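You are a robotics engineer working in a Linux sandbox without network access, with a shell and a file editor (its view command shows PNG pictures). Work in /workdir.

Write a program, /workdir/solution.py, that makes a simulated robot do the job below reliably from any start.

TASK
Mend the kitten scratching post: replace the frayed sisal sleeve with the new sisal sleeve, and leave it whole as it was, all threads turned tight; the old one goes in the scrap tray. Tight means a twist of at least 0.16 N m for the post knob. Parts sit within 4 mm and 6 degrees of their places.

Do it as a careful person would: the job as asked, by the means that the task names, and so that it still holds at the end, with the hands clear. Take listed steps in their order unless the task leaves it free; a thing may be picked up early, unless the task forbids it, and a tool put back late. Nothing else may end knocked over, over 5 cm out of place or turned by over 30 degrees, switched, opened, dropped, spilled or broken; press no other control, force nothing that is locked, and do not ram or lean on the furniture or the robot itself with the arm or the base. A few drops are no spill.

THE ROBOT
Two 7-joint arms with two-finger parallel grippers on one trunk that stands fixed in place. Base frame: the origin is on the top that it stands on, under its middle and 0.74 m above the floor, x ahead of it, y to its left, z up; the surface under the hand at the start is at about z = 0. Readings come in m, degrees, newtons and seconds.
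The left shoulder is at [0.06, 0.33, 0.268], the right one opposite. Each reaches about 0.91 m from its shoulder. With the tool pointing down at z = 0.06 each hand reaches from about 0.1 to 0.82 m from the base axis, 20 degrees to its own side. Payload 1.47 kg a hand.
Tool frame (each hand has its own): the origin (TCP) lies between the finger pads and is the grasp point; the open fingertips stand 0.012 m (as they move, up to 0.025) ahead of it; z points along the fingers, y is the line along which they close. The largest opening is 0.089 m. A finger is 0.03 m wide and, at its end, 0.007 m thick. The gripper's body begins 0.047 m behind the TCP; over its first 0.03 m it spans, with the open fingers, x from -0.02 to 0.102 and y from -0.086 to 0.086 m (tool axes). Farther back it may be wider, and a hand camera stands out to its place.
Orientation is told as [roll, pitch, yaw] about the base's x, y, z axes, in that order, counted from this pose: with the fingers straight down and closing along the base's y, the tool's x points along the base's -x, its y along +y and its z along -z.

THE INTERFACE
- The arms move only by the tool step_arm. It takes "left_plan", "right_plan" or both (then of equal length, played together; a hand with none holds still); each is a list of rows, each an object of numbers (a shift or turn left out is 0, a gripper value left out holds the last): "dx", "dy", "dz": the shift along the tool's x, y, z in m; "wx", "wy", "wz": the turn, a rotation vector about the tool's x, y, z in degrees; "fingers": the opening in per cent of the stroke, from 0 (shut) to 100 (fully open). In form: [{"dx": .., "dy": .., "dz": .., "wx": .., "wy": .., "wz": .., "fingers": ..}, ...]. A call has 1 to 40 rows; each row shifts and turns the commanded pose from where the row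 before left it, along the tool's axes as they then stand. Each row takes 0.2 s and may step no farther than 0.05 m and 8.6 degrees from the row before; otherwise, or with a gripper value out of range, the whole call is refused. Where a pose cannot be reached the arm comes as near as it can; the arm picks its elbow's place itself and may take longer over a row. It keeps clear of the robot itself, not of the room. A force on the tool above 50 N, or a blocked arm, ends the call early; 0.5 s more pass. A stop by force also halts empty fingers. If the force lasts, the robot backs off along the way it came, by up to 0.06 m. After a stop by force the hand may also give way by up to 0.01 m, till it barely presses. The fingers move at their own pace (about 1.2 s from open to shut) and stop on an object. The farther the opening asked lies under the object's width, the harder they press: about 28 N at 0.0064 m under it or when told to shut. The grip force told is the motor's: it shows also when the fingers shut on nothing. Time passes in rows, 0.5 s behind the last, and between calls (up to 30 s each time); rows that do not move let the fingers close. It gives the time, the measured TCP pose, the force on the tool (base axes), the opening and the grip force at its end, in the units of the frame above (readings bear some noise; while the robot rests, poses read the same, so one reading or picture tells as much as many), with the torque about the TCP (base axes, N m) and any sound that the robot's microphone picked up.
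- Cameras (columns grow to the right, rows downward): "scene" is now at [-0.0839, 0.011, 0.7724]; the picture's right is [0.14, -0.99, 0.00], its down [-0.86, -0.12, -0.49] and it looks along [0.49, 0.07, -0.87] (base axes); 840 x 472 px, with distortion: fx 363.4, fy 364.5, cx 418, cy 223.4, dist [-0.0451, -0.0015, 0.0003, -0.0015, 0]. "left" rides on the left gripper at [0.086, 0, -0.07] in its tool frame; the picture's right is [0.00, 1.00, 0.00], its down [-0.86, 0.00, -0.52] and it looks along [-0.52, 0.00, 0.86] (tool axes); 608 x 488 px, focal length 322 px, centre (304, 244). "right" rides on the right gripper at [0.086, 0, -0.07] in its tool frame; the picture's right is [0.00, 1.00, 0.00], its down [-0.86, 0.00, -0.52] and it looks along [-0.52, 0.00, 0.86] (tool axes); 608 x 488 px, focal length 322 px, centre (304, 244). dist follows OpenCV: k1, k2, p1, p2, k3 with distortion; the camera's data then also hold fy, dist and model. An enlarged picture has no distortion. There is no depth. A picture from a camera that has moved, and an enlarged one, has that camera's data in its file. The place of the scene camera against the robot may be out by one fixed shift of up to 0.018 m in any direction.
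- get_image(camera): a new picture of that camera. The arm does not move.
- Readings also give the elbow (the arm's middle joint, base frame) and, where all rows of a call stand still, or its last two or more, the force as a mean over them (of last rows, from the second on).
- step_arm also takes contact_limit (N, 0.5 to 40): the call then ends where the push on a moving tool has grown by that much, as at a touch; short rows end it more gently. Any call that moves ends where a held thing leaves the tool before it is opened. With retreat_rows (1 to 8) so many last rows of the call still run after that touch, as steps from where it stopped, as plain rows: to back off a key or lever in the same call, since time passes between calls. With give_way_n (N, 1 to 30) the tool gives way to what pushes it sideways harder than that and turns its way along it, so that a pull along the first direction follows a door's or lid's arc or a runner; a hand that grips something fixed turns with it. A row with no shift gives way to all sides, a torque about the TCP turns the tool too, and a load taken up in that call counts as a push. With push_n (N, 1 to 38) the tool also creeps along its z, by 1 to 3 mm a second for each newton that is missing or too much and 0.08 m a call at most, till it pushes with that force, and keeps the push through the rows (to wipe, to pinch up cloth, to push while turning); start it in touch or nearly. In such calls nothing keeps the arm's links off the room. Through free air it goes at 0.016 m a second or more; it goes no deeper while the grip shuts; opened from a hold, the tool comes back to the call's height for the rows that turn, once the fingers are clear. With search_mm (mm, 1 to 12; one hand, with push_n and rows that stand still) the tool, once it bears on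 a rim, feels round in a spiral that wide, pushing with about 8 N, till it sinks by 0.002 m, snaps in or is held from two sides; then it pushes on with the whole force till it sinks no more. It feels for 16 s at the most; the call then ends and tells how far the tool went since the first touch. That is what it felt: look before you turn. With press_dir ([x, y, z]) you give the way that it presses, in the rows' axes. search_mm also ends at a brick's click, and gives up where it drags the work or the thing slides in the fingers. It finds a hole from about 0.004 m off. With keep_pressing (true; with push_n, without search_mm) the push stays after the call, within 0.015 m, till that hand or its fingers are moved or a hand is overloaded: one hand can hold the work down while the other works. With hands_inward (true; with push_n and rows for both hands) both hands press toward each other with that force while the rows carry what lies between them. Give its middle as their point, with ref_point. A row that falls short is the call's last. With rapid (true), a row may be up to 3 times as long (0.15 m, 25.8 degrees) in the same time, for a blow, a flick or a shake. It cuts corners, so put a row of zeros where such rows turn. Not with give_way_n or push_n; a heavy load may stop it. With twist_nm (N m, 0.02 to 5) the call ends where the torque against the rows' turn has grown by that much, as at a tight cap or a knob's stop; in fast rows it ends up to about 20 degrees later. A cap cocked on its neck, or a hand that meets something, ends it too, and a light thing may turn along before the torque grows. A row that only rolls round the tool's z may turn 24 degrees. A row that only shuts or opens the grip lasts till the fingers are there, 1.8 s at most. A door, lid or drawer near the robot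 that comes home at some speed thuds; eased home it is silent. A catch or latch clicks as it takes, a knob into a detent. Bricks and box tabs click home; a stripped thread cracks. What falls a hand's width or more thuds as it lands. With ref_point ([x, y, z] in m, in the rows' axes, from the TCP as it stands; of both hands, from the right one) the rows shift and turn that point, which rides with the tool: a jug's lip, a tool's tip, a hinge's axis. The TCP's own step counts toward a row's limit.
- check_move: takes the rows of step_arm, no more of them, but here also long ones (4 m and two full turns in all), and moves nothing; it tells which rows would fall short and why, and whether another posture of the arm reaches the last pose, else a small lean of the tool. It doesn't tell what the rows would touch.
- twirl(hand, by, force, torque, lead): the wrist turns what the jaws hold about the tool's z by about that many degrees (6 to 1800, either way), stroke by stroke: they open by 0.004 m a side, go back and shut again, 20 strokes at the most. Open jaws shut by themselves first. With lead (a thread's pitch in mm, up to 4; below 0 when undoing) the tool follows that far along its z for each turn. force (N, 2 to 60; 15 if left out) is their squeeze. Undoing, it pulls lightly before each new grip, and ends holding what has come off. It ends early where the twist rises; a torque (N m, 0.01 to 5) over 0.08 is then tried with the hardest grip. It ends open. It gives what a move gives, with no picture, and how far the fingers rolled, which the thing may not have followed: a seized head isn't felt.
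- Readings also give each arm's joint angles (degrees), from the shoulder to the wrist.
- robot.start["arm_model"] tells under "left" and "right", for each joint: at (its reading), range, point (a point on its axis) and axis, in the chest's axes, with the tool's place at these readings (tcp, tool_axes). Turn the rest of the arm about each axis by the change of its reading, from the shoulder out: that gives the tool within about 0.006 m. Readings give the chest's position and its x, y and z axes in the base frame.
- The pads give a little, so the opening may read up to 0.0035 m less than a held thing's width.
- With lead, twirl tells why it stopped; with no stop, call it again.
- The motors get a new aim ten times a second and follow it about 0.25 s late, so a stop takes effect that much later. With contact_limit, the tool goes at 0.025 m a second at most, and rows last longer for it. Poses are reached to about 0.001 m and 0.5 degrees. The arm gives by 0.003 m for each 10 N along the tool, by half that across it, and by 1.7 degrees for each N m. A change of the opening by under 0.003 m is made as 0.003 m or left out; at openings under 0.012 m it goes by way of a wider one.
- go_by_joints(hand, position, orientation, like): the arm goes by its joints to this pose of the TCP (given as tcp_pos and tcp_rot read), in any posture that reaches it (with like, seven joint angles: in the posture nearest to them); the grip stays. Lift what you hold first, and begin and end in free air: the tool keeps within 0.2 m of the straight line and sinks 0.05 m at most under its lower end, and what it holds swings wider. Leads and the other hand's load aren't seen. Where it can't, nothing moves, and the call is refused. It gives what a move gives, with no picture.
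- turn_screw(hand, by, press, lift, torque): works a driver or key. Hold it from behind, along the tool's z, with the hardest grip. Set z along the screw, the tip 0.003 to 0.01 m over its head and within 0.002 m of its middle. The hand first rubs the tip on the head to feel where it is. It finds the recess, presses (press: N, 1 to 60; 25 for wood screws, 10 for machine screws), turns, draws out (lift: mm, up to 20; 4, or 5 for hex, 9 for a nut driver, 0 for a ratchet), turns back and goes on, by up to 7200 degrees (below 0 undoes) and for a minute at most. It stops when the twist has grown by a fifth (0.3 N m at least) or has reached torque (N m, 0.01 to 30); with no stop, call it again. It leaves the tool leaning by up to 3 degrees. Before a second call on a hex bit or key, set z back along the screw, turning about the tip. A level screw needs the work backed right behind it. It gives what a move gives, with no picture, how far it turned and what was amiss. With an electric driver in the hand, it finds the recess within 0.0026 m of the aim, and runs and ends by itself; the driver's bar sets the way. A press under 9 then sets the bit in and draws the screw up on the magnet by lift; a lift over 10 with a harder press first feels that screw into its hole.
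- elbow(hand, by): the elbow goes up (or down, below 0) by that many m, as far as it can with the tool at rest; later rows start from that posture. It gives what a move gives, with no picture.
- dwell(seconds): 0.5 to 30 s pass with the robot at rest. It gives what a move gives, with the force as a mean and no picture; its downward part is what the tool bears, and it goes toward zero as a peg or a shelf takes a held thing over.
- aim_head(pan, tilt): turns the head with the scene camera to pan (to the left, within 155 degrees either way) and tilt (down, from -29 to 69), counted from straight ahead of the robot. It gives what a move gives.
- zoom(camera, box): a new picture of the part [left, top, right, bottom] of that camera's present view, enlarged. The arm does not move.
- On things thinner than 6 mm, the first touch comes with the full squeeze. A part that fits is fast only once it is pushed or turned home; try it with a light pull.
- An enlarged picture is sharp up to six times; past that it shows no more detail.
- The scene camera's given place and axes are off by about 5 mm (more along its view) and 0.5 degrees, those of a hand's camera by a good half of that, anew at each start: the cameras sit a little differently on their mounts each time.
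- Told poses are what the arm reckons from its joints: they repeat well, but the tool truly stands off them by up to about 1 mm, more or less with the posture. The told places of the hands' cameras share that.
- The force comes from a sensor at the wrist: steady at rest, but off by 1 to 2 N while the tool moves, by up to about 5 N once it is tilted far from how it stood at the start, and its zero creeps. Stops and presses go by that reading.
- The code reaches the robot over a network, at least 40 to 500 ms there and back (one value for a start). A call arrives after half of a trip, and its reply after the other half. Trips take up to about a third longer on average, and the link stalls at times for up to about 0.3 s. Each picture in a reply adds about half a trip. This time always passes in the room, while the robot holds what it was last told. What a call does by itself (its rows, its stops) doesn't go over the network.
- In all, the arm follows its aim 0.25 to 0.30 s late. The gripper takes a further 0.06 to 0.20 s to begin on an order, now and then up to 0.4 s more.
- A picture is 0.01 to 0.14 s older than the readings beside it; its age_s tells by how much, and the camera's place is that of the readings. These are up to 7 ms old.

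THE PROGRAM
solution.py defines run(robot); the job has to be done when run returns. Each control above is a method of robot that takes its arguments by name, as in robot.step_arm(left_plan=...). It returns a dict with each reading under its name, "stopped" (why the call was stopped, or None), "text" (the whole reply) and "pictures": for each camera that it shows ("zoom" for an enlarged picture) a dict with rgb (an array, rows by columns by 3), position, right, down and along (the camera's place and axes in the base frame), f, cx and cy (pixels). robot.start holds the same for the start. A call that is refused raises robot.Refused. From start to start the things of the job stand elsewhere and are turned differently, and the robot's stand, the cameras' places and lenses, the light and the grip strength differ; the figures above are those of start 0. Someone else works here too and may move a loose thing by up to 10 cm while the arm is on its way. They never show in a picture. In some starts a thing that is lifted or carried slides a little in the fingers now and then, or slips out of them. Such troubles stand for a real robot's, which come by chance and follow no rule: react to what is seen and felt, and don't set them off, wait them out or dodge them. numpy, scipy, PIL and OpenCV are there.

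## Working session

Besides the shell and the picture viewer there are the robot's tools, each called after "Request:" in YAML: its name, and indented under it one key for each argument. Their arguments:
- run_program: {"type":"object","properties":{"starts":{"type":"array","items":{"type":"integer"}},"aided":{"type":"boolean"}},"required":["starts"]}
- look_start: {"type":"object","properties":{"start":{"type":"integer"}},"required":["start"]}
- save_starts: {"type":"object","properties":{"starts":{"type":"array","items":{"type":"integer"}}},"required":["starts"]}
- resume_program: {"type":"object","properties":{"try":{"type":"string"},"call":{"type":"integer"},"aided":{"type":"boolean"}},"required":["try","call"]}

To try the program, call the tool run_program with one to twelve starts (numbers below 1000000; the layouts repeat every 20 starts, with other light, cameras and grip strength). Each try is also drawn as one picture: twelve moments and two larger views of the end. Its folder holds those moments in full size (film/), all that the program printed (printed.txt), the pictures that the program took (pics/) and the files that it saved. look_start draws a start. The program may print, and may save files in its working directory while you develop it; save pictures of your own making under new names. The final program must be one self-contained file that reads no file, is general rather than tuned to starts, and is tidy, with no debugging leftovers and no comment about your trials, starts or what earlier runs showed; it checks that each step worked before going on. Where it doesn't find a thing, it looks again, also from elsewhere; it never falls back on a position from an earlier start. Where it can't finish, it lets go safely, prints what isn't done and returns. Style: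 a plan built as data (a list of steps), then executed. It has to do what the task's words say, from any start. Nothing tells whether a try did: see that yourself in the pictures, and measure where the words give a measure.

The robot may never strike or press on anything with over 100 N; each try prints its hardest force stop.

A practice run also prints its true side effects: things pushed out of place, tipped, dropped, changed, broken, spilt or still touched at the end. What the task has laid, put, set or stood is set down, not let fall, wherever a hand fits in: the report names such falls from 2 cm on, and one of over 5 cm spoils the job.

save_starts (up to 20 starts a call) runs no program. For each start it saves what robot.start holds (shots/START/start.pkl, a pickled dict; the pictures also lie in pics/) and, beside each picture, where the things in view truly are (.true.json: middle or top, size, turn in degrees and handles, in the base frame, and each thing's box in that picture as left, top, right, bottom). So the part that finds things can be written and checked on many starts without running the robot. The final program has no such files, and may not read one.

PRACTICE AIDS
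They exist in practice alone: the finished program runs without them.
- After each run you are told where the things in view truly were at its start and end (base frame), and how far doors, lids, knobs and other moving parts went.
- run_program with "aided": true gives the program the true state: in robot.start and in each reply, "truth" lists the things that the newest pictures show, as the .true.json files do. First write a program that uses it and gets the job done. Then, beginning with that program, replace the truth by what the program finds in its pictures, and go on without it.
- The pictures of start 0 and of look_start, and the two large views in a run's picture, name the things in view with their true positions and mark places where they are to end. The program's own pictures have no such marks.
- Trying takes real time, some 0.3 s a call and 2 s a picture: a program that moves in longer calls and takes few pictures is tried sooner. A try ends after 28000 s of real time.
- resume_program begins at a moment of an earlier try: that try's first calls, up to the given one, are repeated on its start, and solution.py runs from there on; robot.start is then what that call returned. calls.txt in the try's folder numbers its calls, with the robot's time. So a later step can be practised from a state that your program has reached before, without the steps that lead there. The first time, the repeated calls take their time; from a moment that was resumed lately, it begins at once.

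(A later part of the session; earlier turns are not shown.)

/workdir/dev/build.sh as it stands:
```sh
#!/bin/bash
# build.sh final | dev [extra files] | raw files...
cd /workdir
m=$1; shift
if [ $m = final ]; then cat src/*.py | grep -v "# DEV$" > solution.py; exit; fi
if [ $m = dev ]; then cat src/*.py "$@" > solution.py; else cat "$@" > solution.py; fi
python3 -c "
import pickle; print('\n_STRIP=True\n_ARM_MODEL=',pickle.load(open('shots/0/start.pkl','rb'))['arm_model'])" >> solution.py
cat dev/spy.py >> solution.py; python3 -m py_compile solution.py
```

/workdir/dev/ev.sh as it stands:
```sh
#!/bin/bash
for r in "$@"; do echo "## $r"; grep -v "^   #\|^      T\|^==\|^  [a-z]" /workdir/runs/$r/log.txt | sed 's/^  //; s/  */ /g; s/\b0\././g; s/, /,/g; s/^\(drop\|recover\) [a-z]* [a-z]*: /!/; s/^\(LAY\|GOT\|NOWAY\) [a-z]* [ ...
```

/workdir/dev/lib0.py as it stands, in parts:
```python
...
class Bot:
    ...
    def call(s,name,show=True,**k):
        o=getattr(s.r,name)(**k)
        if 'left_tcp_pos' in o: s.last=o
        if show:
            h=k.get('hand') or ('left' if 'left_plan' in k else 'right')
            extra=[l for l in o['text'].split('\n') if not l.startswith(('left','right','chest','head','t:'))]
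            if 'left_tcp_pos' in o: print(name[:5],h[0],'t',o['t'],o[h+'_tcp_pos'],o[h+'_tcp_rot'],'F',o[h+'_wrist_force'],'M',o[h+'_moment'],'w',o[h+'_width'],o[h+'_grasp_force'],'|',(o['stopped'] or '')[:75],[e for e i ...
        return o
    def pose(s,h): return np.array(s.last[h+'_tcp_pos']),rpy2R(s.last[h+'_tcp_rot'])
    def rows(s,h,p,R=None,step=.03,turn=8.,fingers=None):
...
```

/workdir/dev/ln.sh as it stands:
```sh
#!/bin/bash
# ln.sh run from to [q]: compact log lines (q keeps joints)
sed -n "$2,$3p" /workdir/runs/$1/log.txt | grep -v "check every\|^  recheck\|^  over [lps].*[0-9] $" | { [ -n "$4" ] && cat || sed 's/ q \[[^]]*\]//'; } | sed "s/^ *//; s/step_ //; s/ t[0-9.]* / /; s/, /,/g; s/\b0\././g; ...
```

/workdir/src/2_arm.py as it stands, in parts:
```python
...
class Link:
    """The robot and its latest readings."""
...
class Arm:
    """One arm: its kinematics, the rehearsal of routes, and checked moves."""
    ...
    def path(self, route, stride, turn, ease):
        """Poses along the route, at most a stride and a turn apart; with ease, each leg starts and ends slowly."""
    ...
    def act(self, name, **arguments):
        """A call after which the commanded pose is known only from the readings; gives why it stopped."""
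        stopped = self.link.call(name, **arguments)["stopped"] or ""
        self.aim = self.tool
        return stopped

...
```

Request:
run_program:
  starts: [100,101,102,103,104,105,106,107,108,109,110,111]

```text
start 100: the program ran to its end; ended at 961 s after 291 calls; force stops 0; side effects: none; picture: runs/022_start100/film.png
truly, at the start (base frame, m): new sisal sleeve middle [0.214, 0.248, 0.085], turned -9.0 degrees; oak ring middle [0.29, 0.07, 0.19], turned -90.0 degrees; grooming brush ring middle [0.29, 0.07, 0.213], turned -90.0 degrees; toy arm middle [0.29, 0.07, 0.248], turned -90.0 degrees; post knob middle [0.29, 0.07, 0.257], turned -90.0 degrees; frayed sisal sleeve middle [0.29, 0.07, 0.107], turned -90.0 degrees; scrap tray inside top [0.29, -0.128, 0.014], turned -90.0 degrees; scratching post leaflet middle [0.562, 0.068, 0.133], turned -81.0 degrees; kitten post foot middle [0.29, 0.07, 0.133], turned -90.0 degrees
truly, at the end (base frame, m): new sisal sleeve middle [0.291, 0.07, 0.107], turned 26.0 degrees; oak ring middle [0.291, 0.069, 0.19], turned -16.0 degrees; grooming brush ring middle [0.29, 0.07, 0.213], turned -126.0 degrees; toy arm middle [0.29, 0.07, 0.248], turned -89.0 degrees; post knob middle [0.29, 0.07, 0.257], turned -45.0 degrees; frayed sisal sleeve middle [0.295, -0.128, 0.04], turned 90.0 degrees; scrap tray inside top [0.29, -0.128, 0.014], turned -90.0 degrees
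The scratching post is mended. real 1489 s

start 101: the program ran to its end; ended at 917 s after 275 calls; force stops 0; side effects: none; picture: runs/022_start101/film.png
truly, at the start (base frame, m): new sisal sleeve middle [0.248, 0.255, 0.085], turned 156.0 degrees; oak ring middle [0.29, 0.07, 0.19], turned -90.0 degrees; grooming brush ring middle [0.29, 0.07, 0.213], turned -90.0 degrees; toy arm middle [0.29, 0.07, 0.248], turned -90.0 degrees; post knob middle [0.29, 0.07, 0.257], turned -90.0 degrees; frayed sisal sleeve middle [0.29, 0.07, 0.107], turned -90.0 degrees; scrap tray inside top [0.29, -0.128, 0.014], turned -90.0 degrees; kitten post foot middle [0.29, 0.07, 0.133], turned -90.0 degrees
truly, at the end (base frame, m): new sisal sleeve middle [0.29, 0.069, 0.107], turned -164.0 degrees; oak ring middle [0.29, 0.07, 0.19], turned -23.0 degrees; grooming brush ring middle [0.289, 0.07, 0.213], turned 169.0 degrees; toy arm middle [0.29, 0.07, 0.248], turned -90.0 degrees; post knob middle [0.29, 0.07, 0.257], turned -102.0 degrees; frayed sisal sleeve middle [0.293, -0.128, 0.04], turned -89.0 degrees; scrap tray inside top [0.29, -0.128, 0.014], turned -90.0 degrees
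The scratching post is mended. real 1480 s

start 102: the program ran to its end; ended at 2107 s after 774 calls; force stops 0; side effects: none; picture: runs/022_start102/film.png
truly, at the start (base frame, m): new sisal sleeve middle [0.266, 0.215, 0.085], turned 178.0 degrees; oak ring middle [0.29, 0.02, 0.19], turned -90.0 degrees; grooming brush ring middle [0.29, 0.02, 0.213], turned -90.0 degrees; toy arm middle [0.29, 0.02, 0.248], turned -90.0 degrees; post knob middle [0.29, 0.02, 0.257], turned -90.0 degrees; frayed sisal sleeve middle [0.29, 0.02, 0.107], turned -90.0 degrees; scrap tray inside top [0.29, -0.178, 0.014], turned -90.0 degrees
truly, at the end (base frame, m): new sisal sleeve middle [0.096, 0.215, 0.026], turned 140.0 degrees; oak ring middle [0.485, 0.235, 0.008], turned 55.0 degrees; grooming brush ring middle [0.361, -0.299, 0.015], turned 1.0 degrees; toy arm middle [0.481, 0.314, 0.02], turned 0.0 degrees; post knob middle [0.425, -0.149, 0.014], turned 1.0 degrees; frayed sisal sleeve middle [0.288, -0.18, 0.04], turned -99.0 degrees; scrap tray inside top [0.29, -0.178, 0.014], turned -90.0 degrees
fingers do not get round the new sleeve
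put the new sleeve on: the fingers do not get round the new sleeve
Not done: put the new sleeve on; put the oak ring back; put the brush ring back; put the toy arm back; screw the post knob on tight; take the hands clear real 2911 s

start 103: the program ran to its end; ended at 907 s after 286 calls; force stops 0; side effects: none; picture: runs/022_start103/film.png
truly, at the start (base frame, m): new sisal sleeve middle [0.219, 0.322, 0.085], turned 96.0 degrees; oak ring middle [0.24, 0.17, 0.19], turned -90.0 degrees; grooming brush ring middle [0.24, 0.17, 0.213], turned -90.0 degrees; toy arm middle [0.24, 0.17, 0.248], turned -90.0 degrees; post knob middle [0.24, 0.17, 0.257], turned -90.0 degrees; frayed sisal sleeve middle [0.24, 0.17, 0.107], turned -90.0 degrees; scrap tray inside top [0.24, -0.028, 0.014], turned -90.0 degrees; scratching post leaflet middle [0.508, 0.151, 0.133], turned -81.0 degrees; scrap tray middle [0.24, -0.028, 0.026], turned -90.0 degrees; kitten post foot middle [0.24, 0.17, 0.133], turned -90.0 degrees; mending board middle [0.24, 0.17, 0.005], turned -90.0 degrees
truly, at the end (base frame, m): new sisal sleeve middle [0.241, 0.17, 0.107], turned 58.0 degrees; oak ring middle [0.241, 0.17, 0.19], turned -57.0 degrees; grooming brush ring middle [0.241, 0.17, 0.213], turned -47.0 degrees; toy arm middle [0.241, 0.17, 0.248], turned -90.0 degrees; post knob middle [0.24, 0.171, 0.257], turned 127.0 degrees; frayed sisal sleeve middle [0.242, -0.028, 0.04], turned 90.0 degrees; scrap tray inside top [0.24, -0.028, 0.014], turned -90.0 degrees
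The scratching post is mended. real 1456 s

start 104: the program ran to its end; ended at 40 s after 19 calls; force stops 0; side effects: none; picture: runs/022_start104/film.png
truly, at the start (base frame, m): new sisal sleeve middle [0.217, 0.283, 0.085], turned -155.0 degrees; oak ring middle [0.29, 0.07, 0.19], turned -90.0 degrees; grooming brush ring middle [0.29, 0.07, 0.213], turned -90.0 degrees; toy arm middle [0.29, 0.07, 0.248], turned -90.0 degrees; post knob middle [0.29, 0.07, 0.257], turned -90.0 degrees; frayed sisal sleeve middle [0.29, 0.07, 0.107], turned -90.0 degrees; scrap tray inside top [0.29, -0.128, 0.014], turned -90.0 degrees; scratching post leaflet middle [0.584, -0.031, 0.133], turned -85.0 degrees; scrap tray middle [0.29, -0.128, 0.026], turned -90.0 degrees
truly, at the end (base frame, m): new sisal sleeve middle [0.217, 0.283, 0.085], turned -155.0 degrees; oak ring middle [0.29, 0.07, 0.19], turned -90.0 degrees; grooming brush ring middle [0.29, 0.07, 0.213], turned -90.0 degrees; toy arm middle [0.29, 0.07, 0.248], turned -90.0 degrees; post knob middle [0.29, 0.07, 0.257], turned -90.0 degrees; frayed sisal sleeve middle [0.29, 0.07, 0.107], turned -90.0 degrees; scrap tray inside top [0.29, -0.128, 0.014], turned -90.0 degrees
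post, the tray and the leaflet: the leaflet is not in sight
Not done: find the post, the tray and the leaflet; measure the post and the cameras; find the new sleeve; unscrew the post knob and lay it aside; lay the toy arm aside; lay the brush ring aside; lay t real 63 s

start 105: the program ran to its end; ended at 3987 s after 1126 calls; force stops 1, the hardest at 64 N; side effects: none; picture: runs/022_start105/film.png
truly, at the start (base frame, m): new sisal sleeve middle [0.23, 0.224, 0.085], turned -173.0 degrees; oak ring middle [0.29, 0.07, 0.19], turned -90.0 degrees; grooming brush ring middle [0.29, 0.07, 0.213], turned -90.0 degrees; toy arm middle [0.29, 0.07, 0.248], turned -90.0 degrees; post knob middle [0.29, 0.07, 0.257], turned -90.0 degrees; frayed sisal sleeve middle [0.29, 0.07, 0.107], turned -90.0 degrees; scrap tray inside top [0.29, -0.128, 0.014], turned -90.0 degrees; kitten post foot middle [0.29, 0.07, 0.133], turned -90.0 degrees
truly, at the end (base frame, m): new sisal sleeve middle [0.3, 0.078, 0.107], turned -134.0 degrees; oak ring middle [0.301, 0.077, 0.19], turned 126.0 degrees; grooming brush ring middle [0.301, 0.077, 0.213], turned 17.0 degrees; toy arm middle [0.473, 0.047, 0.023], turned -76.0 degrees; post knob middle [0.451, 0.146, 0.018], turned 13.0 degrees; frayed sisal sleeve middle [0.291, -0.136, 0.04], turned 91.0 degrees; scrap tray inside top [0.29, -0.128, 0.014], turned -90.0 degrees
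e toy arm back: the fingers do not get round the toy arm
put the toy arm back: the fingers do not get round the toy arm
put the toy arm back: the fingers do not hold the toy arm
Not done: put the toy arm back; screw the post knob on tight; take the hands clear real 5726 s

start 106: the program ran to its end; ended at 2683 s after 749 calls; force stops 0; side effects: none; picture: runs/022_start106/film.png
truly, at the start (base frame, m): new sisal sleeve middle [0.203, 0.217, 0.085], turned -12.0 degrees; oak ring middle [0.29, 0.07, 0.19], turned -90.0 degrees; grooming brush ring middle [0.29, 0.07, 0.213], turned -90.0 degrees; toy arm middle [0.29, 0.07, 0.248], turned -90.0 degrees; post knob middle [0.29, 0.07, 0.257], turned -90.0 degrees; frayed sisal sleeve middle [0.29, 0.07, 0.107], turned -90.0 degrees; scrap tray inside top [0.29, -0.128, 0.014], turned -90.0 degrees
truly, at the end (base frame, m): new sisal sleeve middle [0.29, 0.071, 0.107], turned 47.0 degrees; oak ring middle [0.29, 0.07, 0.19], turned 160.0 degrees; grooming brush ring middle [0.29, 0.07, 0.213], turned -52.0 degrees; toy arm middle [0.289, 0.07, 0.248], turned 90.0 degrees; post knob middle [0.289, 0.07, 0.257], turned -104.0 degrees; frayed sisal sleeve middle [0.29, -0.129, 0.04], turned 98.0 degrees; scrap tray inside top [0.29, -0.13, 0.014], turned -91.0 degrees
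the new sleeve on: the new sleeve sticks on the rod
put the toy arm back: the fingers do not get round the toy arm
put the toy arm back: the fingers do not get round the toy arm
put the toy arm back: the part has left the fingers
The scratching post is mended. real 3742 s

start 107: the program ran to its end; ended at 921 s after 281 calls; force stops 0; side effects: none; picture: runs/022_start107/film.png
truly, at the start (base frame, m): new sisal sleeve middle [0.21, 0.293, 0.085], turned 123.0 degrees; oak ring middle [0.29, 0.12, 0.19], turned -90.0 degrees; grooming brush ring middle [0.29, 0.12, 0.213], turned -90.0 degrees; toy arm middle [0.29, 0.12, 0.248], turned -90.0 degrees; post knob middle [0.29, 0.12, 0.257], turned -90.0 degrees; frayed sisal sleeve middle [0.29, 0.12, 0.107], turned -90.0 degrees; scrap tray inside top [0.29, -0.078, 0.014], turned -90.0 degrees
truly, at the end (base frame, m): new sisal sleeve middle [0.29, 0.121, 0.107], turned 155.0 degrees; oak ring middle [0.29, 0.121, 0.19], turned 163.0 degrees; grooming brush ring middle [0.29, 0.12, 0.213], turned -162.0 degrees; toy arm middle [0.291, 0.12, 0.248], turned -90.0 degrees; post knob middle [0.29, 0.121, 0.257], turned -64.0 degrees; frayed sisal sleeve middle [0.29, -0.079, 0.04], turned -90.0 degrees; scrap tray inside top [0.29, -0.078, 0.014], turned -90.0 degrees
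The scratching post is mended. real 1485 s

start 108: the program ran to its end; ended at 946 s after 290 calls; force stops 0; side effects: none; picture: runs/022_start108/film.png
truly, at the start (base frame, m): new sisal sleeve middle [0.244, 0.221, 0.085], turned -45.0 degrees; oak ring middle [0.29, 0.07, 0.19], turned -90.0 degrees; grooming brush ring middle [0.29, 0.07, 0.213], turned -90.0 degrees; toy arm middle [0.29, 0.07, 0.248], turned -90.0 degrees; post knob middle [0.29, 0.07, 0.257], turned -90.0 degrees; frayed sisal sleeve middle [0.29, 0.07, 0.107], turned -90.0 degrees; scrap tray inside top [0.29, -0.128, 0.014], turned -90.0 degrees
truly, at the end (base frame, m): new sisal sleeve middle [0.289, 0.07, 0.107], turned -49.0 degrees; oak ring middle [0.29, 0.07, 0.19], turned -130.0 degrees; grooming brush ring middle [0.29, 0.069, 0.213], turned -20.0 degrees; toy arm middle [0.291, 0.07, 0.248], turned -90.0 degrees; post knob middle [0.29, 0.07, 0.257], turned -105.0 degrees; frayed sisal sleeve middle [0.29, -0.129, 0.04], turned -90.0 degrees; scrap tray inside top [0.29, -0.128, 0.014], turned -90.0 degrees
The scratching post is mended. real 1457 s

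start 109: the program ran to its end; ended at 1090 s after 332 calls; force stops 0; side effects: none; picture: runs/022_start109/film.png
truly, at the start (base frame, m): new sisal sleeve middle [0.634, -0.017, 0.085], turned -119.0 degrees; oak ring middle [0.47, 0.01, 0.19], turned 180.0 degrees; grooming brush ring middle [0.47, 0.01, 0.213], turned 180.0 degrees; toy arm middle [0.47, 0.01, 0.248], turned 180.0 degrees; post knob middle [0.47, 0.01, 0.257], turned 180.0 degrees; frayed sisal sleeve middle [0.47, 0.01, 0.107], turned 180.0 degrees; scrap tray inside top [0.272, 0.01, 0.014], turned 180.0 degrees; scratching post leaflet middle [0.39, -0.331, 0.133], turned -179.0 degrees
truly, at the end (base frame, m): new sisal sleeve middle [0.471, 0.01, 0.107], turned -82.0 degrees; oak ring middle [0.471, 0.01, 0.19], turned -144.0 degrees; grooming brush ring middle [0.47, 0.01, 0.213], turned -39.0 degrees; toy arm middle [0.47, 0.01, 0.248], turned -180.0 degrees; post knob middle [0.47, 0.01, 0.257], turned 170.0 degrees; frayed sisal sleeve middle [0.264, 0.01, 0.04], turned 171.0 degrees; scrap tray inside top [0.272, 0.01, 0.014], turned 180.0 degrees
put the new sleeve on: the right arm has no clear way
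The scratching post is mended. real 1616 s

start 110: the program ran to its end; ended at 949 s after 283 calls; force stops 0; side effects: none; picture: runs/022_start110/film.png
truly, at the start (base frame, m): new sisal sleeve middle [0.311, 0.247, 0.085], turned -64.0 degrees; oak ring middle [0.29, 0.07, 0.19], turned -90.0 degrees; grooming brush ring middle [0.29, 0.07, 0.213], turned -90.0 degrees; toy arm middle [0.29, 0.07, 0.248], turned -90.0 degrees; post knob middle [0.29, 0.07, 0.257], turned -90.0 degrees; frayed sisal sleeve middle [0.29, 0.07, 0.107], turned -90.0 degrees; scrap tray inside top [0.29, -0.128, 0.014], turned -90.0 degrees; scratching post leaflet middle [0.56, 0.114, 0.133], turned -83.0 degrees
truly, at the end (base frame, m): new sisal sleeve middle [0.291, 0.07, 0.107], turned -68.0 degrees; oak ring middle [0.29, 0.07, 0.19], turned 163.0 degrees; grooming brush ring middle [0.29, 0.07, 0.213], turned -123.0 degrees; toy arm middle [0.29, 0.071, 0.248], turned -90.0 degrees; post knob middle [0.29, 0.07, 0.257], turned -94.0 degrees; frayed sisal sleeve middle [0.291, -0.128, 0.04], turned -90.0 degrees; scrap tray inside top [0.29, -0.128, 0.014], turned -90.0 degrees
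The scratching post is mended. real 1497 s

start 111: the program ran to its end; ended at 1004 s after 310 calls; force stops 0; side effects: none; picture: runs/022_start111/film.png
truly, at the start (base frame, m): new sisal sleeve middle [0.313, 0.255, 0.085], turned 99.0 degrees; oak ring middle [0.29, 0.07, 0.19], turned -90.0 degrees; grooming brush ring middle [0.29, 0.07, 0.213], turned -90.0 degrees; toy arm middle [0.29, 0.07, 0.248], turned -90.0 degrees; post knob middle [0.29, 0.07, 0.257], turned -90.0 degrees; frayed sisal sleeve middle [0.29, 0.07, 0.107], turned -90.0 degrees; scrap tray inside top [0.29, -0.128, 0.014], turned -90.0 degrees; scratching post leaflet middle [0.549, 0.009, 0.133], turned -96.0 degrees; kitten post foot middle [0.29, 0.07, 0.133], turned -90.0 degrees; scrap tray middle [0.29, -0.128, 0.026], turned -90.0 degrees
truly, at the end (base frame, m): new sisal sleeve middle [0.291, 0.071, 0.107], turned 73.0 degrees; oak ring middle [0.291, 0.071, 0.19], turned -124.0 degrees; grooming brush ring middle [0.29, 0.07, 0.213], turned -21.0 degrees; toy arm middle [0.291, 0.07, 0.248], turned -90.0 degrees; post knob middle [0.29, 0.07, 0.257], turned 61.0 degrees; frayed sisal sleeve middle [0.291, -0.128, 0.04], turned -90.0 degrees; scrap tray inside top [0.29, -0.128, 0.014], turned -90.0 degrees
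The scratching post is mended. real 1540 s
```

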